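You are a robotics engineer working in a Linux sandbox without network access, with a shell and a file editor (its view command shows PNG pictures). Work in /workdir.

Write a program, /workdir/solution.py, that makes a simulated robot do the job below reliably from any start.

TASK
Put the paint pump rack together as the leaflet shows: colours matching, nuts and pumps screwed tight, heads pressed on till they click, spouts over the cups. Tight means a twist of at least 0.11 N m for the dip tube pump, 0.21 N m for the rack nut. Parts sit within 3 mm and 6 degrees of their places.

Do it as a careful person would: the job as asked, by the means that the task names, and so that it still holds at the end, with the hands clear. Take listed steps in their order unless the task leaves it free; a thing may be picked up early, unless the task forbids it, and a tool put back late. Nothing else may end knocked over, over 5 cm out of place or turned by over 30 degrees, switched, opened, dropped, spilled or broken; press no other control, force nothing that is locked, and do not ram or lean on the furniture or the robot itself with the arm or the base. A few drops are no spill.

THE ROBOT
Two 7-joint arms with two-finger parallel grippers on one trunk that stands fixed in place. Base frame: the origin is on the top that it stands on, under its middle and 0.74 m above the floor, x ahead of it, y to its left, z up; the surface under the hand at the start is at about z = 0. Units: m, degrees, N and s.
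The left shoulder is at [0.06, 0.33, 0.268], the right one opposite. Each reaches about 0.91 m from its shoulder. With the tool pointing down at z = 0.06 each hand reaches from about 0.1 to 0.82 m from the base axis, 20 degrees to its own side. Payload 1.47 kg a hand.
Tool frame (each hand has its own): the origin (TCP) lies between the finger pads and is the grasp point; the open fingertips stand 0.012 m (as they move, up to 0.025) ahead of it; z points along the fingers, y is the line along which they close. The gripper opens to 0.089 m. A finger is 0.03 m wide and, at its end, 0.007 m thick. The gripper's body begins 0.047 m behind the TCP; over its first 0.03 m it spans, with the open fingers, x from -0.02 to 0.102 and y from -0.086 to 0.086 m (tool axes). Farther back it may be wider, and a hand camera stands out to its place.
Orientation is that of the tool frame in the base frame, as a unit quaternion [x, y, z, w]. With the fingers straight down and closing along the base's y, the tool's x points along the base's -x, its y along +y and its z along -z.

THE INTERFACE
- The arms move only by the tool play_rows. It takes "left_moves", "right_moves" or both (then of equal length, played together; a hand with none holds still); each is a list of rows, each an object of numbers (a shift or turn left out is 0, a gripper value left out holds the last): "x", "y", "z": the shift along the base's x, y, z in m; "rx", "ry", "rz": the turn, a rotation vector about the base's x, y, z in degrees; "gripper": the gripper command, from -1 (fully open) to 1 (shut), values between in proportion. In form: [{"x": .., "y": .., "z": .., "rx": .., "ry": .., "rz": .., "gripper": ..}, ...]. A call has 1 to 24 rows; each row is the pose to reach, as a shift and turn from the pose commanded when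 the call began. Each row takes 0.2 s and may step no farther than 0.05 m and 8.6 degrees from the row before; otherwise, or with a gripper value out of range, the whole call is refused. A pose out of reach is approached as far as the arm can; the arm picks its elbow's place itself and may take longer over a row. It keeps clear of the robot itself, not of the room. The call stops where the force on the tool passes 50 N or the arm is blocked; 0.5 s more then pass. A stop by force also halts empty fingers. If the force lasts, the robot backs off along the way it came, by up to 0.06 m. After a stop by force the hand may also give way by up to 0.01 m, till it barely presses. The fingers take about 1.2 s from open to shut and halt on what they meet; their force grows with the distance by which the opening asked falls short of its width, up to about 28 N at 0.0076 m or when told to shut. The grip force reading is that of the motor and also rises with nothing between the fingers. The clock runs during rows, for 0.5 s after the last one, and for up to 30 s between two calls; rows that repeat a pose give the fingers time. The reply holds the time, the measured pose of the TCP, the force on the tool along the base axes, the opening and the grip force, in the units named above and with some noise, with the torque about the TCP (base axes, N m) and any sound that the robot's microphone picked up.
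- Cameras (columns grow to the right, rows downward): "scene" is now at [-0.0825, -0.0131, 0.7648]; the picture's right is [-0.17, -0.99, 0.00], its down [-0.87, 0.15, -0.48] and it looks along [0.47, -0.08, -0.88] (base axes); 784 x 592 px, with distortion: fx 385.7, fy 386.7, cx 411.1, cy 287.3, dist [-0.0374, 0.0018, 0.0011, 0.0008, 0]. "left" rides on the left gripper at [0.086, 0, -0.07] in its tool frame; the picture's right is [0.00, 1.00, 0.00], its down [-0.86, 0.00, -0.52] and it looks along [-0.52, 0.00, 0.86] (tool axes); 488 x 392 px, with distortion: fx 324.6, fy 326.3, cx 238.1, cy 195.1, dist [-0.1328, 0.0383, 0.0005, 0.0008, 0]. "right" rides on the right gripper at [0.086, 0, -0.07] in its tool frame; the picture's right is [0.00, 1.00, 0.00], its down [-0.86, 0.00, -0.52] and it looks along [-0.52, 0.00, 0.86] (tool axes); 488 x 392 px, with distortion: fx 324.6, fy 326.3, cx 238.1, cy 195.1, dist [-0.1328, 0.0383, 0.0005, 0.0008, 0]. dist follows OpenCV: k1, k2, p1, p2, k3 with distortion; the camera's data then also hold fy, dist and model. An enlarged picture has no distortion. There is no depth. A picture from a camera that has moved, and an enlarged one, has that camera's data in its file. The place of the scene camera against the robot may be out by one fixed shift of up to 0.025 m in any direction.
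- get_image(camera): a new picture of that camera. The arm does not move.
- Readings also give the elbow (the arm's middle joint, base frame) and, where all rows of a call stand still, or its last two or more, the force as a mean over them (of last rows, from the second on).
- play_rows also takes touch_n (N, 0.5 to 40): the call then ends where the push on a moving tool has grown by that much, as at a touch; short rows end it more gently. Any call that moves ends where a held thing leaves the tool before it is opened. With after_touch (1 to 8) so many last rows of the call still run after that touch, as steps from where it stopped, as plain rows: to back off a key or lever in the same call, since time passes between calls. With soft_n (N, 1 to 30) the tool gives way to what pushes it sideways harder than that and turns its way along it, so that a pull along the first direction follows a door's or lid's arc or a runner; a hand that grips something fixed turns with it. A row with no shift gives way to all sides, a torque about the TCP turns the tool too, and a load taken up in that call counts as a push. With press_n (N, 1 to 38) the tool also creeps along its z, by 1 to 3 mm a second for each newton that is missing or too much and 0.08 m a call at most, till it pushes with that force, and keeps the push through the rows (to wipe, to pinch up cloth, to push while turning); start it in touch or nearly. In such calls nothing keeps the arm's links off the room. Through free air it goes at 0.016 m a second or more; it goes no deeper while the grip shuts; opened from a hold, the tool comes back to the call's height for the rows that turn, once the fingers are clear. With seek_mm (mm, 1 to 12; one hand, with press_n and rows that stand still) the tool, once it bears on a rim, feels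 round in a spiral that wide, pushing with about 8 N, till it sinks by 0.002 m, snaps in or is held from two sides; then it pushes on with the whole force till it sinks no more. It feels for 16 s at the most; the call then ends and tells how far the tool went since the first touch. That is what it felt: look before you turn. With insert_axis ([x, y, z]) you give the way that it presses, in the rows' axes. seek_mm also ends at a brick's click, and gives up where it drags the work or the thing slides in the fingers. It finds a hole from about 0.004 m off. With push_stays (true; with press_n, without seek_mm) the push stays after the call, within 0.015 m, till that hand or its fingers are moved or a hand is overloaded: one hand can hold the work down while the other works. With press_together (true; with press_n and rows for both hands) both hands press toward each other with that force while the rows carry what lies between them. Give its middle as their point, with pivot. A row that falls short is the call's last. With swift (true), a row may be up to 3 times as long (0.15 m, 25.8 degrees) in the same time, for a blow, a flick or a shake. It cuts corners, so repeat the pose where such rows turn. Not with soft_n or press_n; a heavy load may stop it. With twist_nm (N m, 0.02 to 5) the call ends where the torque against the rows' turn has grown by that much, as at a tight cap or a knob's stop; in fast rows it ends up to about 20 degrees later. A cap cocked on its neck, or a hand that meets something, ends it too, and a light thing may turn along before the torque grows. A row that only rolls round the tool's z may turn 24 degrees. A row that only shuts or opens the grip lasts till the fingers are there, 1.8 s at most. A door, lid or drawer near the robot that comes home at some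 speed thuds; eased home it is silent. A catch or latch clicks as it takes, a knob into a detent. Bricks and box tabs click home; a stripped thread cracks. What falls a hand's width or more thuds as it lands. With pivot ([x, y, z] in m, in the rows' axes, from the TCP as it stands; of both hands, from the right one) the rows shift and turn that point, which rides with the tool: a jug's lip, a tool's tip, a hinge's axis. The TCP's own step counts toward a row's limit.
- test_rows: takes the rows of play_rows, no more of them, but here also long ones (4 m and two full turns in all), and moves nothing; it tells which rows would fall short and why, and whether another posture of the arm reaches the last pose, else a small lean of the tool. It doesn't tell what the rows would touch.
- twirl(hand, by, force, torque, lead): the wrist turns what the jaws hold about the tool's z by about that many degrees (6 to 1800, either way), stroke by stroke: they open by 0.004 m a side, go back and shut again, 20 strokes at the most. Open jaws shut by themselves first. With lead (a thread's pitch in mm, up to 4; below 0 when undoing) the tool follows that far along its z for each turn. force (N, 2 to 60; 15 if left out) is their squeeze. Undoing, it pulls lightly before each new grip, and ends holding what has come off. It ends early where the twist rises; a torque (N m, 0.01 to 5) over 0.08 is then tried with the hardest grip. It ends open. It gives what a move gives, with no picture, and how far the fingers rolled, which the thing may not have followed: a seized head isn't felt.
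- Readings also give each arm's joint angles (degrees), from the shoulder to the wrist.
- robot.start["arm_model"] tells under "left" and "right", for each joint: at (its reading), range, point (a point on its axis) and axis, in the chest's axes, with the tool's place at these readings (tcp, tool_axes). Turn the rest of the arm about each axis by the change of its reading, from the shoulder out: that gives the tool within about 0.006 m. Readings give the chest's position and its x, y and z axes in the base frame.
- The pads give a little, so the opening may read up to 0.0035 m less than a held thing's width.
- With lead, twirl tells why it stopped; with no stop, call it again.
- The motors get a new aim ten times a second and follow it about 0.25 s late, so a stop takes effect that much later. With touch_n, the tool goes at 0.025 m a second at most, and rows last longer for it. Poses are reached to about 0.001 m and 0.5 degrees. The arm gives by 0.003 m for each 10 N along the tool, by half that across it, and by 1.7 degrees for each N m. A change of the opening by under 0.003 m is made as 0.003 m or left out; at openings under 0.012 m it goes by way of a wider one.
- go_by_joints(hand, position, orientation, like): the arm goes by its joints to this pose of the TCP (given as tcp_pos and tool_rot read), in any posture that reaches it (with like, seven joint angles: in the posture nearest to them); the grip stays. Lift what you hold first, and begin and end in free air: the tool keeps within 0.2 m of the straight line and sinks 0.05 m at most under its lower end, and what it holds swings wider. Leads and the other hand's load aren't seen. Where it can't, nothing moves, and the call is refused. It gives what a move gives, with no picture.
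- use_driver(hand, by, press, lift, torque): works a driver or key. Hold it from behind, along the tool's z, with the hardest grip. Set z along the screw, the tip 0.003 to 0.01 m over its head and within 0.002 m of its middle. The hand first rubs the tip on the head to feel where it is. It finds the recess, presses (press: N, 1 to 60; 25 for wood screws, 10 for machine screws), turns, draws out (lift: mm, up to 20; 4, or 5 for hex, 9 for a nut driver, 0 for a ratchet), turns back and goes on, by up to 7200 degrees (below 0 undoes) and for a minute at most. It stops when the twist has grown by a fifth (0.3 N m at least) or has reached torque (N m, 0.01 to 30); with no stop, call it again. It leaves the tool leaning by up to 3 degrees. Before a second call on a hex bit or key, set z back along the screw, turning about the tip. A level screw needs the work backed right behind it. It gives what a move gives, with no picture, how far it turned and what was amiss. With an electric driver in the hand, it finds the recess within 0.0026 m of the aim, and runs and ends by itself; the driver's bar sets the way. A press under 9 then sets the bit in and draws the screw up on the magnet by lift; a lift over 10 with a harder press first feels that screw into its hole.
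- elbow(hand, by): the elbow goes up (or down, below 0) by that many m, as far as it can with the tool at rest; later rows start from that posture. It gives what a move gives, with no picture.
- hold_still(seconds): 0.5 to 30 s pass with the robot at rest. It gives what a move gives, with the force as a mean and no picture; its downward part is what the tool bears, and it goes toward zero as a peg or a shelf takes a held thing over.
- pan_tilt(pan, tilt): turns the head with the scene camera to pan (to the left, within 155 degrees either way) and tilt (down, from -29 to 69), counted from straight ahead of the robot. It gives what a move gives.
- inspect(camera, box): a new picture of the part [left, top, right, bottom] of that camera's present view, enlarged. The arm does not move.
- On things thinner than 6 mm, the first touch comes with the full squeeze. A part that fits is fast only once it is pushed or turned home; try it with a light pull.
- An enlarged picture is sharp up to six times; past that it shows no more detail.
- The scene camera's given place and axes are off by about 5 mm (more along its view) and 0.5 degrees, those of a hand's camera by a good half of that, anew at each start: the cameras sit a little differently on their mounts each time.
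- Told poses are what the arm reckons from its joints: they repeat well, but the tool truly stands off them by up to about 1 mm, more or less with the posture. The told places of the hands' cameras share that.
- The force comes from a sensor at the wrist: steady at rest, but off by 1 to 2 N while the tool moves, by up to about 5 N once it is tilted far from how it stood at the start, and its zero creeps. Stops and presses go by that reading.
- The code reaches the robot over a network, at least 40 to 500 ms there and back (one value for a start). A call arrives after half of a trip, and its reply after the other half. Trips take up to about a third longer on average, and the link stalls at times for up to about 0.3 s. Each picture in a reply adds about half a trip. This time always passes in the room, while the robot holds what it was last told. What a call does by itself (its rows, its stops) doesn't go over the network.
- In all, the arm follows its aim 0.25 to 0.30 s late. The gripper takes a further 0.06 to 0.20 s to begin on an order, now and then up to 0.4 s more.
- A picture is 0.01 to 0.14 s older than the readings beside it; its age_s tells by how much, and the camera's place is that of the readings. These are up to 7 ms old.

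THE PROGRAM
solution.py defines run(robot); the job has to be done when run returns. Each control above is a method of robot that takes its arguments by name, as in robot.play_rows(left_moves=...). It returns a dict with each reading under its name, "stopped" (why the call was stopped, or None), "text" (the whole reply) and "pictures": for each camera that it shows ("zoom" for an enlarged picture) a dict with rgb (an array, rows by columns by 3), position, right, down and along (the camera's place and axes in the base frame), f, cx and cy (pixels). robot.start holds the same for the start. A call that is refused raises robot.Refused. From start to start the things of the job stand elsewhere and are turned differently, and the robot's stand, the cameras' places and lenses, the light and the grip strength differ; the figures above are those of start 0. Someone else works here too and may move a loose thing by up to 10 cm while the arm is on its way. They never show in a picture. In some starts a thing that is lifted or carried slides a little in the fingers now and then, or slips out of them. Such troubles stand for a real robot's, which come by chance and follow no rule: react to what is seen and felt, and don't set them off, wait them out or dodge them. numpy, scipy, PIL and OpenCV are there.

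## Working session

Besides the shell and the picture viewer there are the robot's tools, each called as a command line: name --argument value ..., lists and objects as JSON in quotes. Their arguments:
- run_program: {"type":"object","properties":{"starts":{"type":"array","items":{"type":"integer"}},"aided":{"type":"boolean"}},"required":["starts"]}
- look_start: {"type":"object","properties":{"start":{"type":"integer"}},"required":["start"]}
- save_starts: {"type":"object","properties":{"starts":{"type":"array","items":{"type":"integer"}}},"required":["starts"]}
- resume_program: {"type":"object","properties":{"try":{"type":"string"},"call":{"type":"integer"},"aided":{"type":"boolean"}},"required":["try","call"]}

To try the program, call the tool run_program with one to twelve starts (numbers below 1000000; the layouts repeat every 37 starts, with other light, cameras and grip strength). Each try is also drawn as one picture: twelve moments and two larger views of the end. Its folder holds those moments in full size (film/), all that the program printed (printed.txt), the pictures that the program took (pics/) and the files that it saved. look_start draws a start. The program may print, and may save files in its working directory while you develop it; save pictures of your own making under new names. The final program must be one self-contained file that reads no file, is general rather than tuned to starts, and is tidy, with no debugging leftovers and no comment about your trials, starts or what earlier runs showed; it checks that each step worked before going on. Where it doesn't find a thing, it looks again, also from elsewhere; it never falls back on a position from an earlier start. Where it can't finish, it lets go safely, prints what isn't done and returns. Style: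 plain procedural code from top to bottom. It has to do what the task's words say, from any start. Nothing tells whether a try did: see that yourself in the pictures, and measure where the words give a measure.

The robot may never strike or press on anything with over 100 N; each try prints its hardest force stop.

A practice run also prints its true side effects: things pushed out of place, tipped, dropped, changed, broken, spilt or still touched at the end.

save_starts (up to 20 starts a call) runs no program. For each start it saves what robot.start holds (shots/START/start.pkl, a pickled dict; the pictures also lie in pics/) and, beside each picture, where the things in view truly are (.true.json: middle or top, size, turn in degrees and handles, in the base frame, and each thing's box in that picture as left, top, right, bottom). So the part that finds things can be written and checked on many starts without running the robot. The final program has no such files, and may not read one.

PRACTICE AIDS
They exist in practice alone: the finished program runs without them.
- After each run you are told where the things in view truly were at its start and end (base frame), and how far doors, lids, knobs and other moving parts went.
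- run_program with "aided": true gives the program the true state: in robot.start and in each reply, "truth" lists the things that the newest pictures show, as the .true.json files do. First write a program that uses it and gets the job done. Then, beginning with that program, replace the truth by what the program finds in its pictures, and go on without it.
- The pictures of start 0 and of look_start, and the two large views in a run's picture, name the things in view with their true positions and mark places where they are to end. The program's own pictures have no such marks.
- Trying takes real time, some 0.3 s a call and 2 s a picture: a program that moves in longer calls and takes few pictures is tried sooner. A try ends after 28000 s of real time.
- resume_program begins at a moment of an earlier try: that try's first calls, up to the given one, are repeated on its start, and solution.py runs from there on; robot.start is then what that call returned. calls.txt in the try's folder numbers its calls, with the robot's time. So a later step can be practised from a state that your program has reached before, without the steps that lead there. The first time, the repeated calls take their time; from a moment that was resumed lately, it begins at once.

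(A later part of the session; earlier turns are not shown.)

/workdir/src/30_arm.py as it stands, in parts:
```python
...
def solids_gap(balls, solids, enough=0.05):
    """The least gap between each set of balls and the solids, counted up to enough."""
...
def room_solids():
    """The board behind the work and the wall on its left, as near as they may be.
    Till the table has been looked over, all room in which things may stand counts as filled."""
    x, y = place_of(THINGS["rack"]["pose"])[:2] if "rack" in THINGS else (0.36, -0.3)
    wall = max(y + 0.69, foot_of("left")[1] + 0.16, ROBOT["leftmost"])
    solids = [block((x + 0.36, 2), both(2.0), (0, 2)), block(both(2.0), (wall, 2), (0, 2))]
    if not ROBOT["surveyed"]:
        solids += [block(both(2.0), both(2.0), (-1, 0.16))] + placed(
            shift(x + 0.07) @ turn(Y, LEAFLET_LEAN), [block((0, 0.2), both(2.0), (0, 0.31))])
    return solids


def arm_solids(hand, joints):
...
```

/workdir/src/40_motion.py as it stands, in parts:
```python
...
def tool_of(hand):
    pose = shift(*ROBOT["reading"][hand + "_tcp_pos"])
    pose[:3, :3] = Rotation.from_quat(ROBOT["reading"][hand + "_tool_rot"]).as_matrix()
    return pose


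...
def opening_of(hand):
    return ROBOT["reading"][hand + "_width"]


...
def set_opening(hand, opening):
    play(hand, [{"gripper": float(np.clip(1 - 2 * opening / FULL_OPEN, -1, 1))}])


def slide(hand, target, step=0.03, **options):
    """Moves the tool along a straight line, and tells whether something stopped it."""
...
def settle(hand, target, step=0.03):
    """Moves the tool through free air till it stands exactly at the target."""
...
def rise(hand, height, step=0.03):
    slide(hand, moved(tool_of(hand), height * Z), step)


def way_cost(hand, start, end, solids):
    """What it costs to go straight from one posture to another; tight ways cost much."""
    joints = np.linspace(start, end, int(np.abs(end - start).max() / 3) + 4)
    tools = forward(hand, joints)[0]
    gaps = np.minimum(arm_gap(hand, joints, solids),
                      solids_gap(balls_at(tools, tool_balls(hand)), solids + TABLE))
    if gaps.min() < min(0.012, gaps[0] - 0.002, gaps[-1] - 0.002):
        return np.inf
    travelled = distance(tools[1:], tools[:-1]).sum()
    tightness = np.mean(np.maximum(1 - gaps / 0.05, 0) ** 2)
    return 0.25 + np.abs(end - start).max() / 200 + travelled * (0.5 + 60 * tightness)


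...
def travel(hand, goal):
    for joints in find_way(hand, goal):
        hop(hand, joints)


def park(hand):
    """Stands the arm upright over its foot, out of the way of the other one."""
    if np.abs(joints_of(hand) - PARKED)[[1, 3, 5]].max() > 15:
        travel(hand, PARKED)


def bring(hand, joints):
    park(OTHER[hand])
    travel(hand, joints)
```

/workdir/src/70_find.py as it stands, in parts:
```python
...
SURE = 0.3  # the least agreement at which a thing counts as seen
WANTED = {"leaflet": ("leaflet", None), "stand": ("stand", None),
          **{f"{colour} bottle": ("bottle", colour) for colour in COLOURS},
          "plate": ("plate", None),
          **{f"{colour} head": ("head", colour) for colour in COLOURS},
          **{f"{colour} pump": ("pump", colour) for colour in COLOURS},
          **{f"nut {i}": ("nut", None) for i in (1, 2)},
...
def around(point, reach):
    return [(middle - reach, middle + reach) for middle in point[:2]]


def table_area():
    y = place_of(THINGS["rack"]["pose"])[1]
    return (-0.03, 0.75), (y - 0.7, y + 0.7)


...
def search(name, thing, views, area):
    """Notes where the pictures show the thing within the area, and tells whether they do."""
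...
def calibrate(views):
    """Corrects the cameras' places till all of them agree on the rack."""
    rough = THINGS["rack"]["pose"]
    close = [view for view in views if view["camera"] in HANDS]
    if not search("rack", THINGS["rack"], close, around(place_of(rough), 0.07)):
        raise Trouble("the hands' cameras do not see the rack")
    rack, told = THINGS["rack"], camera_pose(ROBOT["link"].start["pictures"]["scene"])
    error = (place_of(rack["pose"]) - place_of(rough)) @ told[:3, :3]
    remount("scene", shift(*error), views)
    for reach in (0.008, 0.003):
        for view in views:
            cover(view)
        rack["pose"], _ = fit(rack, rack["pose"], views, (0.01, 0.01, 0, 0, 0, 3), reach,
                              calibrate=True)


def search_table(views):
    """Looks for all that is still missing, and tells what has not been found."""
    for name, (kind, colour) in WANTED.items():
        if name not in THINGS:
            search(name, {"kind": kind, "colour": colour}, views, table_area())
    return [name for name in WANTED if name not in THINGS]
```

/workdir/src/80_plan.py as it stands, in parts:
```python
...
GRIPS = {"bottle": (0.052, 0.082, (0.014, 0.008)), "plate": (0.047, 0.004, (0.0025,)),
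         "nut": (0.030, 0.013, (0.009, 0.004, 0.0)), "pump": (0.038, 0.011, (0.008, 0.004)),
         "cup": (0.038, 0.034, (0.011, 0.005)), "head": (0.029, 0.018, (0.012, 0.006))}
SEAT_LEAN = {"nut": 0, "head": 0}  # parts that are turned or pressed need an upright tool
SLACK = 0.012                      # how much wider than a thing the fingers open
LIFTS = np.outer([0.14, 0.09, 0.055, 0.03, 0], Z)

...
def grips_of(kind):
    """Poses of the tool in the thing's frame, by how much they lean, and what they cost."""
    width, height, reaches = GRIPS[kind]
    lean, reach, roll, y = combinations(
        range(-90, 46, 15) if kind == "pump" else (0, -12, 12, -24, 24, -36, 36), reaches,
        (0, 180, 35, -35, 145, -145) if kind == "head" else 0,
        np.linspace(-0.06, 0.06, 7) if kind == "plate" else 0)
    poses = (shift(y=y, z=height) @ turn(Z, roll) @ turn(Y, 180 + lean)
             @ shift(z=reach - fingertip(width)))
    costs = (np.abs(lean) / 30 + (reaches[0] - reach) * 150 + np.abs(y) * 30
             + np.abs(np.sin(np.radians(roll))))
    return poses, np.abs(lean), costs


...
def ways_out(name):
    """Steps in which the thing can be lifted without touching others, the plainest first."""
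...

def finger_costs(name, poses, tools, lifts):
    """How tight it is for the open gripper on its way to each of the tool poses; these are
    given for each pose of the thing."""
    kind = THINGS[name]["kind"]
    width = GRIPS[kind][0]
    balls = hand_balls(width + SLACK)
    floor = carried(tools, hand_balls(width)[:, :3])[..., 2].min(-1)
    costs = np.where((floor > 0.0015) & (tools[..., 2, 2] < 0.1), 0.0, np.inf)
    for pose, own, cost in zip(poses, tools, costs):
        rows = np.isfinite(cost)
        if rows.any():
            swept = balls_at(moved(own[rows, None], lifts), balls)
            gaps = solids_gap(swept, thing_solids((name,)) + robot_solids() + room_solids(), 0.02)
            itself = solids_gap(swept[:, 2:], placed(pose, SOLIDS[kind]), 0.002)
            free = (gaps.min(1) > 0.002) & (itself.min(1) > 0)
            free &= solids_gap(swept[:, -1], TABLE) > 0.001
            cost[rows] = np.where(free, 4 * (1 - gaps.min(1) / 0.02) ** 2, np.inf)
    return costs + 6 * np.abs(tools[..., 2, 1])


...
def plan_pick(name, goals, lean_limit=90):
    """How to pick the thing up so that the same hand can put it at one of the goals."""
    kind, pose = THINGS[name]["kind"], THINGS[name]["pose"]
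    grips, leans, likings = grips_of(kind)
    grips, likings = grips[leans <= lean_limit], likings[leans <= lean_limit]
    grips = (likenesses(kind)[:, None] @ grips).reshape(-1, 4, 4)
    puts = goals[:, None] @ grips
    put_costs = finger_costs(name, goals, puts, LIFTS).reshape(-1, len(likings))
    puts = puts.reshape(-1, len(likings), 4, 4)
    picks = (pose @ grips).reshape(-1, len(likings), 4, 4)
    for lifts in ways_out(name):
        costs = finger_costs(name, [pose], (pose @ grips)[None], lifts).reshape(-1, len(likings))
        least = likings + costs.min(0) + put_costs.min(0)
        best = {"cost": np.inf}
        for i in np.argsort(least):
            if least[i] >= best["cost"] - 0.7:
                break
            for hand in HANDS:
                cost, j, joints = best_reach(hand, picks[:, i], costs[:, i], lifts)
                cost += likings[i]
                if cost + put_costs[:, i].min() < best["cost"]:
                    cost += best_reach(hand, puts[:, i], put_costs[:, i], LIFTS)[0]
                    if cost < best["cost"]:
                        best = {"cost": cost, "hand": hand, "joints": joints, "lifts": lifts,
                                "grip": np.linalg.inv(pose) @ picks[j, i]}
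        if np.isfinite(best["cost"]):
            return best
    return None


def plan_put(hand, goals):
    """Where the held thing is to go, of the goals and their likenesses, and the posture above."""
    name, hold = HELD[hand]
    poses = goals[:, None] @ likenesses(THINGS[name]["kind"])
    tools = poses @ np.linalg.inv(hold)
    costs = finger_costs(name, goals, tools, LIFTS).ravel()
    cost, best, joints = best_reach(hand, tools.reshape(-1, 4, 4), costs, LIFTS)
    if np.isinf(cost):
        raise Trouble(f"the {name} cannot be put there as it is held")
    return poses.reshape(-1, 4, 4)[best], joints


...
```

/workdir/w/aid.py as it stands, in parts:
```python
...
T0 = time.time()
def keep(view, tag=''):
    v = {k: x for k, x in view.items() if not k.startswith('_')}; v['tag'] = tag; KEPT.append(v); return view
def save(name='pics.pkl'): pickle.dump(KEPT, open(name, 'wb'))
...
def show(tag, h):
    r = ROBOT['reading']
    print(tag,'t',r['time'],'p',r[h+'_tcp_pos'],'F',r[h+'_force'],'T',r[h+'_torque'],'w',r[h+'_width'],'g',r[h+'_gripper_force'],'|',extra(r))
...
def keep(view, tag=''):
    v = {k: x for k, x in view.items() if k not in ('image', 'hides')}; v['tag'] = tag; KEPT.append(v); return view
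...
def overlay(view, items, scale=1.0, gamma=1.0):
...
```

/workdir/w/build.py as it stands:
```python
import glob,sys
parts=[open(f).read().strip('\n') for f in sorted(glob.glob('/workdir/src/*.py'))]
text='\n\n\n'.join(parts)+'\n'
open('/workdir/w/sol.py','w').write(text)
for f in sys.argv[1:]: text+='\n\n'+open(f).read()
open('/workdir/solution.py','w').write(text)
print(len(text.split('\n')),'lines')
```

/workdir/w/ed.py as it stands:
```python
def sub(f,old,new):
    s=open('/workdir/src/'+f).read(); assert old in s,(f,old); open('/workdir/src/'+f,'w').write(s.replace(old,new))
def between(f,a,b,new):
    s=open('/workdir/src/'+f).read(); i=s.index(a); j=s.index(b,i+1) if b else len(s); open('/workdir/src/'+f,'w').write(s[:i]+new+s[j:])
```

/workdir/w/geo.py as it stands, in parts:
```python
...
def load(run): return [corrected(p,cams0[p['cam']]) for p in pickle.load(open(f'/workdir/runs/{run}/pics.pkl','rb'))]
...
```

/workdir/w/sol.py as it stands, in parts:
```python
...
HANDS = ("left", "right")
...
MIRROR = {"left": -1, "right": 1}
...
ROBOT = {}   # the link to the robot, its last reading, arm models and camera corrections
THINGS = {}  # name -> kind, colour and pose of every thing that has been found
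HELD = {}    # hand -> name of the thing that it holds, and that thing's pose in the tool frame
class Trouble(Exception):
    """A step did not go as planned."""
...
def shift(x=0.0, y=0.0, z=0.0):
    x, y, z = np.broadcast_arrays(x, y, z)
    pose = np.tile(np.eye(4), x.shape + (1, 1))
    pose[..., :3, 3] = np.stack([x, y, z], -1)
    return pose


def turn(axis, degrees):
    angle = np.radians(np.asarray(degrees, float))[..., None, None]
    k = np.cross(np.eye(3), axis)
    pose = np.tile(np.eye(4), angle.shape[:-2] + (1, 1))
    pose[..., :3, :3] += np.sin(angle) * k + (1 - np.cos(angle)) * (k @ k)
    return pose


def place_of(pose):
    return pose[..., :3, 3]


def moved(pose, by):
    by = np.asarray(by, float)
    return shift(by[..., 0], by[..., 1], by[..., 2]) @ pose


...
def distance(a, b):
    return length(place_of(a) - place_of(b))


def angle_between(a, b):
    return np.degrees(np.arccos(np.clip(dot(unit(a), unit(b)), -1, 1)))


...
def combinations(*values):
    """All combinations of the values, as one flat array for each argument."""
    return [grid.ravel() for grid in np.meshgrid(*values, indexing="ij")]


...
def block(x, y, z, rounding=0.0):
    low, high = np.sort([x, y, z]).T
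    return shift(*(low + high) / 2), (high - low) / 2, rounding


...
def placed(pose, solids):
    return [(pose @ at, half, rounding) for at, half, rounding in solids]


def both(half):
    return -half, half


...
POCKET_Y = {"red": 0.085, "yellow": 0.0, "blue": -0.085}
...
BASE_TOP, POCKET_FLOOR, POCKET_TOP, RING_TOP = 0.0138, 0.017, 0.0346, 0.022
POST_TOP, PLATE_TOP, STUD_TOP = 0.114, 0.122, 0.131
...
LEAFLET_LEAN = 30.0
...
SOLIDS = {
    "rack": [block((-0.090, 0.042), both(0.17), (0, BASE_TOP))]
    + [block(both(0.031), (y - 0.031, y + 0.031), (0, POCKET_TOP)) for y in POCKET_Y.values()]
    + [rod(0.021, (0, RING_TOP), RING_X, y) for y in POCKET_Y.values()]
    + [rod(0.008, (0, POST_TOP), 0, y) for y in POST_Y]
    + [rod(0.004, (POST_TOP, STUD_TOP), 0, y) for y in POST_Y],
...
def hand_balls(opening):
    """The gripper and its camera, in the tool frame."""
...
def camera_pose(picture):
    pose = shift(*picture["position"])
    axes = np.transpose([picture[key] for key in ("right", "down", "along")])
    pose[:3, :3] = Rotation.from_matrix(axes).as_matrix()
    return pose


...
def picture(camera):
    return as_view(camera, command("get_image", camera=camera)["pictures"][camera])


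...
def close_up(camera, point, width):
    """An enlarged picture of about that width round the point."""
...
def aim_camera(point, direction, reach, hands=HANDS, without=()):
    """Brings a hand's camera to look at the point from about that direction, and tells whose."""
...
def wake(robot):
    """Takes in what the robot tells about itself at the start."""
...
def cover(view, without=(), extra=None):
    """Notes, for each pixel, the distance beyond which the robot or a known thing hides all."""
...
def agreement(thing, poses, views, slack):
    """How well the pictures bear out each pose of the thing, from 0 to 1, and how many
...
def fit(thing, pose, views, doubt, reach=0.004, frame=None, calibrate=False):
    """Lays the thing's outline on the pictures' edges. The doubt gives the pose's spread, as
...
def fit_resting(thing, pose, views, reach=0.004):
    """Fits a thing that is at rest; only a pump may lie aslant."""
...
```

```bash
cd /workdir && python3 - <<'EOF'
import sys; sys.path.insert(0,'w')
from ed import *
sub('80_plan.py','''(0, 180, 35, -35, 145, -145) if kind == "head" else 0,''','''{"head": (0, 180, 35, -35, 145, -145), "plate": 90}.get(kind, 0),''')
sub('80_plan.py','''+ np.abs(np.sin(np.radians(roll))))''','''+ (roll % 90 != 0) * 0.6)''')
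EOF
python3 w/build.py; cd w && export OMP_NUM_THREADS=1 OPENBLAS_NUM_THREADS=1 && time python3 t5.py
```

```text
1266 lines
0 9 bo:l0/0 bo:r0/0 bo:r0/0 pl:X(1 ways, [0.28 0.02 0.  ]) nu:r5/0 nu:r2/0 pu:r6/75 pu:r9/60 pu:l4/30 cu:r2/24 cu:l2/24 cu:l2/24 he:r1/0 he:l1/0 he:l4/0
1 11 bo:l0/0 bo:l1/12 bo:r0/0 pl:X(0 ways, [ 0.31 -0.06  0.  ]) nu:Rr4/24 nu:r3/0 pu:r10/90 pu:r6/75 pu:l6/75 cu:r2/24 cu:l2/24 cu:r2/24 he:r1/0 he:l1/0 he:r1/0
2 6 bo:l0/0 bo:l0/0 pl:X(0 ways, [0.16 0.01 0.  ]) nu:l1/0 nu:l1/0 pu:r7/90 pu:l10/75 pu:l6/75 cu:r2/24 cu:r2/24 he:l4/0 he:l4/0 he:r3/0
3 6 bo:r0/0 bo:l0/0 bo:l0/0 pl:r2/0 nu:r2/0 nu:l1/0 pu:r4/45 pu:r1/0 pu:l6/60 cu:r2/24 cu:l2/24 he:l1/0 he:Rr3/24 he:l1/0
4 10 bo:l0/0 bo:l1/0 bo:l0/0 pl:r2/0 nu:Rr1/12 nu:r1/0 pu:l10/60 pu:r4/45 pu:l7/45 cu:r3/24 cu:l3/24 cu:l2/24 he:l1/0 he:l1/0 he:l1/0
5 6 bo:l0/0 bo:l0/0 bo:l1/0 pl:X(0 ways, [ 0.23 -0.01  0.  ]) nu:r1/0 nu:r1/0 pu:r4/30 pu:r4/30 pu:l5/45 cu:l2/24 cu:l2/24 cu:r2/24 he:l1/0 he:l1/0 he:l1/0
6 7 bo:l0/0 bo:l0/0 bo:l0/0 pl:r2/0 nu:l1/0 nu:l1/0 pu:r5/45 pu:r2/15 pu:r6/60 cu:l3/24 cu:l2/24 cu:l2/24 he:l1/0 he:l1/0 he:r1/0
7 8 bo:l1/0 bo:l0/0 bo:l0/0 pl:r5/0 nu:l1/0 nu:r2/0 pu:r9/90 pu:l8/90 pu:r6/75 cu:l4/12 cu:l4/24 he:l1/0 he:Rr1/12 he:r1/0
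8 6 bo:l0/0 bo:l0/0 bo:l0/0 pl:l2/0 nu:r1/0 nu:l2/0 pu:r7/90 pu:r4/30 pu:l10/90 cu:r2/24 cu:l2/24 cu:r2/24 he:r1/0 he:l1/0 he:r1/0
9 6 bo:l0/0 bo:r1/0 bo:l0/0 pl:r2/0 nu:Rr4/24 nu:l1/0 pu:r11/90 pu:r9/90 cu:l2/24 cu:l2/24 cu:l2/12 he:r3/0 he:l1/0 he:l1/0
10 9 bo:l1/0 bo:l0/0 pl:r2/0 nu:Rr1/12 nu:l2/0 pu:r7/90 pu:r8/45 pu:l4/45A cu:l3/24 cu:l2/24 cu:l2/24 he:r1/0 he:r1/0 he:l1/0
11 7 bo:l0/0 bo:l0/0 bo:r1/0 pl:l2/0 nu:r1/0 nu:l1/0 pu:l9/90 pu:X(2 ways, [ 0.33 -0.43  0.02]) pu:l8/90 cu:r2/24 cu:r2/24 cu:l3/24 he:Rl1/12 he:l5/0
12 9 bo:l1/0 bo:l0/0 pl:r3/0 nu:l1/0 nu:r1/0 pu:X(1 ways, [ 0.48 -0.12  0.02]) pu:X(1 ways, [0.36 0.08 0.02]) pu:r5/45 cu:l4/12 cu:l4/12 cu:r2/24 he:l1/0 he:l1/0 he:r3/0
13 6 bo:l0/0 bo:l1/0 bo:l1/0 pl:r2/0 nu:l1/0 nu:l1/0 pu:r5/30 pu:r2/15 pu:l5/45 cu:l2/24 cu:r2/24 cu:l2/24 he:l1/0 he:r1/0 he:l2/0
14 9 bo:l1/0 bo:r1/12 pl:r2/0 nu:Rl2/24 pu:X(1 ways, [ 0.56 -0.25  0.02]) pu:r6/90 pu:l3/30 cu:l4/24 cu:l2/24 cu:l2/24 he:l1/0 he:Rr1/12 he:l1/0
15 8 bo:r0/0 bo:l0/0 bo:r0/0 pl:l3/0 nu:l1/0 nu:r2/0 pu:l6/60 pu:r4/45 pu:X(4 ways, [ 0.44 -0.54  0.02]) cu:l2/24 cu:l2/24 cu:l2/24 he:r1/0 he:r1/0
16 7 bo:l0/0 bo:l0/0 bo:l0/0 pl:X(0 ways, [0.29 0.12 0.  ]) nu:l1/0 nu:l1/0 pu:r4/30 pu:r5/45 pu:l6/60 cu:l2/24 cu:r2/24 cu:r2/24 he:r1/0 he:l1/0 he:r1/0
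17 11 bo:l0/0 bo:r0/0 bo:l0/0 pl:X(0 ways, [ 0.28 -0.02  0.  ]) nu:l1/0 nu:Rr2/24 pu:l4/45 pu:l3/30 pu:l8/45A cu:l2/24 cu:r2/24 cu:l2/24 he:r1/0 he:Rr1/24 he:l1/0
18 7 bo:l1/0 bo:l1/0 bo:l2/12 pl:l2/0 nu:r1/0 nu:r1/0 pu:r6/60 pu:r4/15 pu:r4/45 cu:r2/24 cu:l2/24 cu:r2/24 he:l2/0 he:l1/0
19 14 bo:l0/0 bo:l1/0 bo:l1/0 pl:r2/0 nu:Rr1/12 nu:Rr3/12 pu:l6/45 pu:l6/90 pu:r4/30 cu:l4/24 cu:r2/24 he:r1/0 he:l1/0 he:l4/0
20 9 bo:l0/0 bo:l0/0 bo:l1/0 pl:X(0 ways, [0.26 0.02 0.  ]) nu:r1/0 nu:r2/0 pu:r4/45 pu:r6/75 pu:l4/45 cu:l2/24 cu:r2/24 cu:r2/24 he:l1/0 he:Rl2/12
21 14 bo:l0/0 bo:l2/24 bo:l0/0 pl:r6/0 nu:Rl2/36 nu:Rr0/0 pu:X(1 ways, [0.14 0.03 0.02]) pu:l5/45 pu:l6/90 cu:l2/24 cu:l2/24 cu:l2/24 he:l1/0 he:l1/0 he:l1/0
22 10 bo:r0/0 bo:r0/0 bo:r0/0 pl:X(0 ways, [ 0.21 -0.32  0.  ]) nu:r1/0 nu:r1/0 pu:r5/30 pu:r6/45 pu:r4/45 cu:l2/24 cu:l2/24 cu:l2/24 he:r1/0 he:Rr2/24 he:r1/0
23 7 bo:l0/0 bo:r1/12 bo:l1/0 pl:X(0 ways, [0.26 0.05 0.  ]) nu:l2/0 nu:l1/0 pu:r4/45 pu:r4/45 pu:l6/90 cu:r2/24 cu:l2/24 cu:l2/24 he:r1/0 he:r1/0 he:r1/0
24 8 bo:r0/0 bo:l0/0 bo:r1/0 pl:X(0 ways, [ 0.27 -0.05  0.  ]) nu:l1/0 nu:r1/0 pu:r8/60A pu:l5/60 cu:l2/24 cu:l2/24 cu:l2/12 he:l1/0 he:Rl1/12 he:l1/0
25 11 bo:r0/0 bo:r0/0 bo:l2/24 pl:r3/0 nu:l1/0 nu:Rl1/12 pu:r4/30 pu:r5/15 pu:r10/60 cu:l2/24 cu:l2/24 cu:l3/24 he:r1/0 he:r1/0 he:r1/0
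26 8 bo:l0/0 bo:l0/0 bo:l1/12 pl:r2/0 nu:r2/0 nu:l1/0 pu:r3/30 pu:r4/30 pu:l7/90 cu:r2/24 cu:l2/24 cu:l2/24 he:Rl1/12 he:r1/0 he:X(1 ways, [0.1  0.01 0.  ])
27 9 bo:l0/0 bo:l0/0 pl:r2/0 nu:Rr0/0 nu:l2/0 pu:l9/75 pu:X(4 ways, [ 0.44 -0.31  0.02]) pu:l7/45 cu:l3/24 cu:l2/24 he:l2/0 he:l1/0 he:r1/0
28 6 bo:l0/0 bo:l0/0 bo:l0/0 pl:r2/0 nu:l2/0 nu:r1/0 pu:r4/45 pu:r8/45 pu:l4/45 cu:r2/24 cu:l2/24 cu:l2/24 he:l1/0 he:r1/0 he:l1/0
29 8 bo:l1/0 bo:l1/0 bo:l0/0 pl:X(0 ways, [0.23 0.11 0.  ]) nu:l2/0 nu:X(0 ways, [ 0.08 -0.02  0.  ]) pu:l8/75A pu:r4/30 pu:l6/75 cu:r2/24 cu:r2/24 cu:r2/24 he:r1/0 he:l1/0 he:l1/0
30 7 bo:l1/0 bo:r0/0 bo:l1/12 pl:r2/0 nu:r1/0 nu:l1/0 pu:r5/45 pu:l8/90 pu:l5/60 cu:l2/24 cu:r2/24 cu:r2/24 he:l1/0 he:l1/0 he:r1/0
31 8 bo:l1/0 bo:l1/12 bo:r2/12 pl:X(0 ways, [0.26 0.1  0.  ]) nu:l1/0 nu:l1/0 pu:r6/90 pu:l4/30 pu:r5/45 cu:r2/24 cu:l2/24 cu:r2/24 he:l1/0 he:l1/0 he:l1/0
32 7 bo:l1/0 bo:l0/0 bo:r0/0 pl:l2/0 nu:r1/0 nu:l2/0 pu:r3/30 pu:r8/45 pu:r8/45 cu:l2/24 cu:l2/24 cu:l2/24 he:r1/0 he:r1/0 he:l1/0
33 7 bo:l0/0 bo:l1/0 bo:r0/0 pl:X(0 ways, [ 0.27 -0.01  0.  ]) nu:r5/0 nu:r3/0 pu:r4/30 pu:r1/0 pu:r3/30 cu:l2/24 cu:l2/24 cu:l2/24 he:l3/0 he:r1/0 he:l1/0
34 5 bo:l0/0 bo:l2/12 bo:l1/0 pl:r2/0 nu:l1/0 nu:r1/0 pu:l5/45 pu:l4/30 pu:r3/15 cu:r2/24 cu:l2/24 cu:r2/24 he:l1/0 he:l1/0 he:l1/0
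35 11 bo:l0/0 bo:l0/0 bo:l0/0 pl:l4/0 nu:Rr0/0 nu:r1/0 pu:l7/90 pu:r6/90 pu:r6/45 cu:l4/24 cu:r2/24 cu:r2/24 he:Rr0/0 he:l1/0 he:r1/0
36 6 bo:l0/0 bo:l0/0 bo:l0/0 pl:r2/0 nu:r2/0 nu:l1/0 pu:l5/60 pu:l10/90 pu:r4/30 cu:r2/24 cu:r2/24 cu:l2/24 he:r1/0 he:l1/0 he:l1/0
real	2m35.499s
user	4m42.510s
sys	0m2.637s
```

```bash
cd /workdir && python3 - <<'EOF'
import sys; sys.path.insert(0,'w')
from ed import *
# slack as a choice of the planner
sub('80_plan.py','''SLACK = 0.012                      # how much wider than a thing the fingers open
''','''SLACKS = (0.014, 0.007)            # how much wider than a thing the fingers open
''')
sub('80_plan.py','def finger_costs(name, poses, tools, lifts):','def finger_costs(name, poses, tools, lifts=LIFTS, slack=SLACKS[-1]):')
sub('80_plan.py','hand_balls(width + SLACK)','hand_balls(width + slack)')
sub('80_plan.py','finger_costs(name, goals, puts, LIFTS)','finger_costs(name, goals, puts)')
sub('80_plan.py','finger_costs(name, goals, tools, LIFTS)','finger_costs(name, goals, tools)')
sub('80_plan.py','''    for lifts in ways_out(name):
        costs = finger_costs(name, [pose], (pose @ grips)[None], lifts).reshape(-1, len(likings))
''','''    for lifts, slack in itertools.product(ways_out(name), SLACKS):
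        costs = finger_costs(name, [pose], (pose @ grips)[None], lifts, slack)
        costs = costs.reshape(-1, len(likings))
''')
sub('80_plan.py','''"grip": np.linalg.inv(pose) @ picks[j, i]}''','''"grip": np.linalg.inv(pose) @ picks[j, i], "slack": slack}''')
sub('30_arm.py','''    if not ROBOT["surveyed"]:
        solids += [block(both(2.0), both(2.0), (-1, 0.16))] + placed(
            shift(x + 0.07) @ turn(Y, LEAFLET_LEAN), [block((0, 0.2), both(2.0), (0, 0.31))])
''','''    if not ROBOT["surveyed"]:
        solids.append(block(both(2.0), both(2.0), (-1, 0.16)))
    if not ROBOT["surveyed"] or "leaflet" not in THINGS:
        solids += placed(shift(x + 0.07) @ turn(Y, LEAFLET_LEAN),
                         [block((0, 0.2), both(2.0), (0, 0.31))])
''')
sub('40_motion.py','''    if gaps.min() < min(0.012, gaps[0] - 0.002, gaps[-1] - 0.002):
        return np.inf
''','''    if gaps.min() < min(0.012, gaps[0] - 0.002, gaps[-1] - 0.002):
        return np.inf
    if hand in HELD and THINGS[HELD[hand][0]]["kind"] != "pump":
        if angle_between((tools @ HELD[hand][1])[:, :3, 2], Z).max() > 30:
            return np.inf
''')
sub('70_find.py','''    rack, told = THINGS["rack"], camera_pose(ROBOT["link"].start["pictures"]["scene"])
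''','''    rack, told = THINGS["rack"], ROBOT["lenses"]["scene"]["told"]
''')
EOF
cat > src/75_watch.py <<'EOF'
# ---------------------------------------------------------------- keeping track

def bearing(azimuth, tilt):
    return (turn(Z, azimuth) @ turn(Y, tilt))[:3, 2]


def view_of(point, direction, reach, hands=HANDS):
    """A list with a hand's picture of the point, or an empty one if no camera gets there."""
    try:
        return [picture(aim_camera(np.array(point), direction, reach, hands))]
    except Trouble:
        return []


def find_rack():
    pan, tilt = ROBOT["reading"]["head pan, tilt"]
    for left, down in ((0, 0), (20, 0), (-20, 0), (0, -15)):
        if left or down:
            command("pan_tilt", pan=pan + left, tilt=tilt + down)
        view = ROBOT["lenses"]["scene"] = picture("scene")
        if search("rack", {"kind": "rack", "colour": None}, [view], ((0.1, 0.7), both(0.55))):
            return place_of(THINGS["rack"]["pose"])
    raise Trouble("the rack is nowhere to be seen")


def survey():
    """Looks over the whole table, a second time from other places if something is missing."""
    for hand in HANDS:
        park(hand)
    rack = find_rack()
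    views = [close_up("scene", rack + 0.04 * Z, 0.45)]
    views += [close_up("scene", np.array([0.33, rack[1] + y, 0.03]), 0.65) for y in both(0.38)]
    for hand in HANDS:
        side = -MIRROR[hand]
        for azimuth, tilt in ((180, 40), (90 * side, 35), (30 * side, 10)):
            views += view_of(rack + 0.03 * Z, bearing(azimuth, tilt), 0.33, [hand])
        for x, y in ((0.52, 0.14), (0.32, 0.14), (0.12, 0.14), (0.15, 0.45), (0.35, 0.45),
                     (0.55, 0.45)):
            views += view_of((x, rack[1] + side * y, 0), Z, 0.43, [hand])
    calibrate(views)
    if search_table(views):
        search_table(views + second_views(0.4))
    ROBOT["surveyed"] = True


def second_views(reach):
    middle = place_of(THINGS["rack"]["pose"])[1]
    return [view for y in (0.55, 0.3, 0.02, -0.3, -0.55) for x in (0.15, 0.35, 0.55)
            for view in view_of((x, middle + y, 0), bearing(60 * np.sign(-y), 15), reach)]


def note(name, pose):
    """Notes a thing's pose; what has been put on the rack goes along with it."""
    THINGS[name]["pose"] = pose
    if name == "rack":
        for thing in THINGS.values():
            if "seat" in thing:
                thing["pose"] = pose @ thing["seat"]


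def recheck(name, views):
    """Fits a resting thing anew, or seeks it close by. Tells whether the pictures show it;
    the answer is None where too little of its place is in sight."""
    thing = THINGS[name]
    for view in views:
        cover(view, (name,))
    pose = fit_resting(thing, thing["pose"], views, 0.003)
    (score,), (seen,) = agreement(thing, pose[None], views, 0.0006)
    if seen < 0.35:
        return None
    if score > SURE:
        note(name, pose)
        return True
    return search(name, thing, views, around(place_of(pose), 0.12))


def find(name):
    """Looks for a thing round the place where it last was, and then all over the table."""
    kind, colour = WANTED.get(name, ("rack", None))
    thing, views = {"kind": kind, "colour": colour}, []
    if name in THINGS:
        place = place_of(THINGS[name]["pose"]) * (1, 1, 0)
        for azimuth, tilt in ((0, 0), (120, 30), (240, 30)):
            views += view_of(place, bearing(azimuth, tilt), 0.35)
            if search(name, thing, views, around(place, 0.17)):
                return
    if not search(name, thing, views + second_views(0.35), table_area()):
        raise Trouble(f"the {name} is nowhere to be seen")


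def looks_at(hand, point, width):
    return [close_up(hand, point, width), close_up("scene", point, width)]


def measure_hold(hand, views):
    """Finds how the thing lies in the fingers, where it may have slid or swung."""
    name, hold = HELD[hand]
    thing, tool = THINGS[name], tool_of(hand)
    for view in views:
        cover(view, (name,))
    pads = tool @ shift(z=0.012)
    swivel = 4 if thing["kind"] == "head" else 0.5
    kept, _ = fit(thing, tool @ hold, views, (0.001, 0.0005, 0.001, 0.4, 0.6, swivel), 0.002, pads)
    x, z, pitch = combinations(*[np.linspace(-0.015, 0.015, 11)] * 2, range(-30, 31, 5))
    poses = pads @ shift(x, 0, z) @ turn(Y, pitch) @ np.linalg.inv(pads) @ tool @ hold
    scores, _ = agreement(thing, poses, views, 0.002)
    slid, _ = fit(thing, poses[scores.argmax()], views, (0.004, 0.0007, 0.004, 0.7, 6, swivel),
                  0.003, pads)
    scores, _ = agreement(thing, np.array([kept, slid]), views, 0.0006)
    HELD[hand] = name, np.linalg.inv(tool) @ (slid if scores[1] > scores[0] + 0.07 else kept)
    return scores
EOF
cat > src/85_handle.py <<'EOF'
# ---------------------------------------------------------------- picking and putting

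def holds(hand, kind):
    return abs(opening_of(hand) - GRIPS[kind][0]) < 0.007


def look_round(hand, name):
    """Checks a thing and its neighbours from above; tells whether all is as it was noted."""
    place = place_of(THINGS[name]["pose"])
    views = [picture(hand), close_up("scene", place, 0.35)]
    near = {other: thing["pose"] for other, thing in THINGS.items()
            if "seat" not in thing and thing["kind"] != "leaflet" and solids_gap(
                np.r_[place, 0][None], placed(thing["pose"], SOLIDS[thing["kind"]]), 0.2) < 0.11}
    if not recheck(name, views):
        find(name)
        return False
    for other in near:
        if other != name:
            recheck(other, views)
    return all(distance(THINGS[other]["pose"], pose) < 0.006 for other, pose in near.items())


def grasp(name, plan):
    """Tries to pick the thing up as planned, and tells whether it is in the hand."""
    hand, lifts, kind = plan["hand"], plan["lifts"], THINGS[name]["kind"]
    bring(hand, plan["joints"])
    set_opening(hand, GRIPS[kind][0] + plan["slack"])
    if not look_round(hand, name):
        return False
    before = THINGS[name]["pose"]
    tool = before @ plan["grip"]
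    fine = not any(slide(hand, moved(tool, lift), touch_n=6) for lift in lifts[2:4])
    fine = fine and recheck(name, looks_at(hand, place_of(before), 0.16))
    if fine and distance(THINGS[name]["pose"], before) < 0.005:
        tool = THINGS[name]["pose"] @ plan["grip"]
        settle(hand, moved(tool, lifts[3]))
        if not slide(hand, tool, touch_n=5):
            set_opening(hand, GRIPS[kind][0] - 0.012)
            if holds(hand, kind):
                HELD[hand] = name, np.linalg.inv(tool_of(hand)) @ THINGS[name]["pose"]
            else:
                set_opening(hand, GRIPS[kind][0] + plan["slack"])
    for lift in lifts[3::-1]:
        if place_of(tool)[2] + lift[2] > place_of(tool_of(hand))[2]:
            slide(hand, moved(tool, lift), 0.015)
    return hand in HELD and still_held(hand)


def still_held(hand):
    name, hold = HELD[hand]
    THINGS[name]["pose"] = tool_of(hand) @ hold
    if not holds(hand, THINGS[name]["kind"]):
        del HELD[hand]
    return hand in HELD


def tool_for(hand, pose, height=0.0):
    """The tool's pose at which the held thing is that high over the pose."""
    return moved(pose, height * Z) @ np.linalg.inv(HELD[hand][1])


def let_go(hand):
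    name, hold = HELD.pop(hand)
    THINGS[name]["pose"] = tool_of(hand) @ hold
    set_opening(hand, GRIPS[THINGS[name]["kind"]][0] + SLACKS[-1])
EOF
cat >> w/aid.py <<'EOF'
CALLS = [0]
_command = command
TRUTH = []
def command(name, **kw):
    CALLS[0] += 1
    r = _command(name, **kw)
    if 'truth' in r: TRUTH[:] = r['truth']
    return r
def checkpoint(tag):
    pickle.dump((THINGS, HELD, {k: v for k, v in ROBOT.items() if k != 'link'}, CALLS[0]), open(f'state_{tag}.pkl', 'wb'))
    print('CP', tag, CALLS[0], 't', ROBOT['reading']['time'], 'real', round(time.time() - T0))
def restore(robot, path):
    t, h, r, c = pickle.load(open('/workdir/runs/' + path, 'rb')); THINGS.update(t); HELD.update(h); ROBOT.update(r); ROBOT['link'] = robot; CALLS[0] = c
def rel(a, b):
    d = np.linalg.inv(b) @ a
    return (place_of(d) * 1e3).round(1).tolist(), Rotation.from_matrix(d[:3, :3]).as_rotvec(degrees=True).round(1).tolist()
def snap(views, items, name, px=440):
    ims = [overlay(v, items, px / v['rgb'].shape[1] * 1.5) for v in views]
    h = max(i.shape[0] for i in ims)
    cv2.imwrite(name + '.jpg', np.hstack([np.pad(i, ((0, h - i.shape[0]), (0, 0), (0, 0))) for i in ims])[..., ::-1])
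EOF
cat > w/p2.py <<'EOF'
def over(hand, seat, entry, tag):
    name = HELD[hand][0]; thing = THINGS[name]
    goal, joints = plan_put(hand, (THINGS['rack']['pose'] @ seat)[None])
    seat = np.linalg.inv(THINGS['rack']['pose']) @ goal
    travel(hand, joints); h0 = HELD[hand][1]; r0 = THINGS['rack']['pose']
    for i, (height, width) in enumerate(((0.14, 0.4), (entry + 0.006, 0.3 if thing['kind'] == 'plate' else 0.17))):
        if i: slide(hand, tool_for(hand, THINGS['rack']['pose'] @ seat, height), touch_n=6)
        views = looks_at(hand, place_of(THINGS['rack']['pose'] @ seat) + (entry+0.01) * Z, width)
        ok = recheck('rack', views); sc = measure_hold(hand, views)
        print(tag, i, 'rack', ok, rel(THINGS['rack']['pose'], r0), 'hold', sc.round(2), rel(HELD[hand][1], h0))
        for v in views: keep(v, f'{tag}{i}')
        snap(views, [(thing, tool_of(hand) @ HELD[hand][1]), (THINGS['rack'], THINGS['rack']['pose'])], f'{tag}{i}')
    goal = THINGS['rack']['pose'] @ seat
    settle(hand, tool_for(hand, goal, entry + 0.006))
    return goal
def get(name, seat):
    for _ in range(3):
        plan = plan_pick(name, (THINGS['rack']['pose'] @ seat)[None], SEAT_LEAN.get(THINGS[name]['kind'], 90))
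        p0 = THINGS[name]['pose']; print(name, plan and (plan['hand'], round(plan['cost'], 1), plan['slack'], angle_between(plan['grip'][:3, 2], -Z).round()))
        if grasp(name, plan): print(' held w', opening_of(plan['hand'])); return plan['hand']
def where(hand, goal): return rel(tool_of(hand) @ HELD[hand][1], goal)
def finish(hand, name, goal):
    let_go(hand); THINGS[name]['seat'] = np.linalg.inv(THINGS['rack']['pose']) @ goal; THINGS[name]['pose'] = goal; rise(hand, 0.12)
EOF
cat > w/p3.py <<'EOF'
def run(robot):
    wake(robot); survey(); print({n: round(float(t['score']), 2) for n, t in THINGS.items()}); checkpoint('survey')
    try:
        for c, y in POCKET_Y.items():
            name = c + ' bottle'; seat = shift(0, y, POCKET_FLOOR)
            hand = get(name, seat); goal = over(hand, seat, 0.0176, c)
            s = slide(hand, tool_for(hand, goal, -0.004), touch_n=6); print(' down', s, where(hand, goal))
            finish(hand, name, goal)
        checkpoint('bottles')
        seat = shift(z=POST_TOP); hand = get('plate', seat); goal = over(hand, seat, 0.025, 'plate'); checkpoint('plate_over')
        s = slide(hand, tool_for(hand, goal, -0.004), touch_n=6); print(' down', s, where(hand, goal)); show('', hand)
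        checkpoint('plate_down')
    finally: save()
EOF
python3 w/build.py w/aid.py w/p2.py w/p3.py
```

```text
1571 lines
```

run_program --starts '[0]'

```text
start 0: the program crashed; ended at 311 s after 180 calls; force stops 0; side effects: none; picture: runs/016_start0/film.png
truly, at the start (base frame, m): pump rack base middle [0.39, -0.05, 0.066], turned -90.0 degrees; square bottle middle [0.382, 0.174, 0.061], turned -170.0 degrees; drip cup middle [0.138, 0.184, 0.02], turned 9.0 degrees; square bottle middle [0.151, -0.047, 0.061], turned -59.0 degrees; drip cup middle [0.504, 0.182, 0.02], turned 179.0 degrees; square bottle middle [0.291, 0.241, 0.061], turned 158.0 degrees; drip cup middle [0.513, 0.262, 0.02], turned -99.0 degrees; neck plate middle [0.28, 0.021, 0.004], turned -89.0 degrees; dip tube pump middle [0.424, -0.52, 0.019], turned -20.0 degrees; pump head middle [0.586, -0.402, 0.014], turned 90.0 degrees; dip tube pump middle [0.517, -0.302, 0.019], turned -168.0 degrees; pump head middle [0.193, -0.264, 0.014], turned 53.0 degrees; dip tube pump middle [0.312, -0.299, 0.015], turned -53.0 degrees; pump head middle [0.17, -0.362, 0.014], turned -21.0 degrees; rack nut middle [0.131, 0.244, 0.01], turned 92.0 degrees; rack nut middle [0.506, -0.159, 0.01], turned 161.0 degrees
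truly, at the end (base frame, m): pump rack base middle [0.39, -0.05, 0.066], turned -90.0 degrees; square bottle middle [0.414, 0.035, 0.078], turned -179.0 degrees; drip cup middle [0.138, 0.184, 0.02], turned 9.0 degrees; square bottle middle [0.413, -0.05, 0.078], turned 0.0 degrees; drip cup middle [0.504, 0.182, 0.02], turned 179.0 degrees; square bottle middle [0.415, -0.135, 0.078], turned 180.0 degrees; drip cup middle [0.513, 0.262, 0.02], turned -99.0 degrees; neck plate middle [0.28, 0.021, 0.004], turned -89.0 degrees; dip tube pump middle [0.424, -0.52, 0.019], turned -20.0 degrees; dip tube pump middle [0.517, -0.302, 0.019], turned -168.0 degrees; pump head middle [0.193, -0.264, 0.014], turned 53.0 degrees; dip tube pump middle [0.312, -0.299, 0.015], turned -53.0 degrees; pump head middle [0.17, -0.362, 0.014], turned -21.0 degrees; rack nut middle [0.131, 0.244, 0.01], turned 92.0 degrees; rack nut middle [0.506, -0.159, 0.01], turned 161.0 degrees; leaflet middle [0.668, -0.045, 0.133], turned -89.0 degrees
{'rack': 0.63, 'leaflet': 0.91, 'stand': 0.55, 'red bottle': 0.7, 'yellow bottle': 0.69, 'blue bottle': 0.68, 'plate': 0.75, 'red head': 0.85, 'yellow head': 0.81, 'blue head': 0.8, 'red pump': 0.69, 'yellow pump': 0.72, 'blue pump': 0.72, 'nut 1': 0.85, 'nut 2': 0.71, 'cup 1': 0.71, 'cup 2': 0.69, 'cup 3': 0.65}
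CP survey 50 t 83.2 real 102
red bottle ('left', np.float64(0.3), 0.014, np.float64(0.0))
 held w 0.0519
red 0 rack True ([-2.4, -0.7, 0.0], [0.0, 0.0, -0.0]) hold [0.45 0.39] ([0.6, 1.4, -3.4], [0.2, -0.0, -0.2])
red 1 rack True ([-2.6, -0.4, -0.0], [0.0, 0.0, 0.0]) hold [0.52 0.43] ([1.2, 1.6, -4.0], [0.1, -0.2, -0.3])
 down False ([0.7, 0.9, -3.7], [0.4, 0.1, 0.4])
yellow bottle ('left', np.float64(0.2), 0.014, np.float64(0.0))
 held w 0.0519
yellow 0 rack True ([-0.4, -0.1, 0.0], [0.0, 0.0, -0.1]) hold [0.56 0.52] ([0.7, -0.2, -1.6], [-0.1, -0.3, 0.0])
yellow 1 rack True ([-0.5, -0.3, -0.0], [0.0, -0.0, -0.1]) hold [0.59 0.53] ([0.4, -0.4, -2.3], [-0.1, -0.2, -0.1])
 down False ([-0.6, -0.2, -1.8], [-0.1, 0.2, 0.0])
blue bottle ('right', np.float64(0.3), 0.014, np.float64(0.0))
 held w 0.0519
blue 0 rack True ([1.2, -0.6, -0.0], [-0.0, -0.0, -0.1]) hold [0.4  0.38] ([-1.1, -0.7, -1.8], [-0.2, 0.2, -0.0])
blue 1 rack True ([1.4, -0.4, -0.0], [-0.0, -0.0, -0.1]) hold [0.5  0.55] ([-0.4, -0.9, -1.3], [-0.1, 0.1, -0.2])
 down True ([0.2, 0.3, -1.5], [-0.0, -0.2, -0.3])
CP bottles 146 t 262.9 real 251
plate ('right', np.float64(4.9), 0.007, np.float64(0.0))
plate ('right', np.float64(5.3), 0.007, np.float64(0.0))
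plate ('right', np.float64(5.3), 0.007, np.float64(0.0))
Traceback (most recent call last):
  File "solution.py", line 1567, in run
    seat = shift(z=POST_TOP); hand = get('plate', seat); goal = over(hand, seat, 0.025, 'plate'); checkpoint('plate_over')
                                                                ~~~~^^^^^^^^^^^^^^^^^^^^^^^^^^^^
  File "solution.py", line 1534, in over
    name = HELD[hand][0]; thing = THINGS[name]
           ~~~~^^^^^^
KeyError: None
```

```bash
cd /workdir/runs/016_start0 && ls && python3 - <<'EOF'
import cv2,numpy as np
ims=[cv2.imread(n+'.jpg') for n in('red0','red1','blue1')]
cv2.imwrite('/workdir/w/m.png',np.vstack([i[:, :1320] for i in ims]))
EOF
sed -n '146,180p' calls.txt | tr '\n' ';'
```

```text
blue0.jpg
blue1.jpg
calls.txt
film
film.png
pics
pics.pkl
printed.txt
red0.jpg
red1.jpg
solution.py
state_bottles.pkl
state_survey.pkl
yellow0.jpg
yellow1.jpg
146 262.9 s play_rows;147 265.6 s go_by_joints;148 267.6 s play_rows;149 267.9 s get_image;150 268.2 s inspect;151 272.7 s play_rows;152 274.5 s play_rows;153 274.8 s inspect;154 275.3 s inspect;155 277.1 s play_rows;156 278.6 s play_rows;157 280.2 s play_rows;158 281.4 s go_by_joints;159 282.4 s play_rows;160 282.7 s get_image;161 283.1 s inspect;162 287.6 s play_rows;163 289.4 s play_rows;164 289.6 s inspect;165 290.1 s inspect;166 291.7 s play_rows;167 292.9 s play_rows;168 294.3 s play_rows;169 295.9 s play_rows;170 297.3 s go_by_joints;171 298.3 s play_rows;172 298.6 s get_image;173 299.0 s inspect;174 303.6 s play_rows;175 305.4 s play_rows;176 305.7 s inspect;177 306.1 s inspect;178 307.9 s play_rows;179 309.3 s play_rows;180 310.9 s play_rows;
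```

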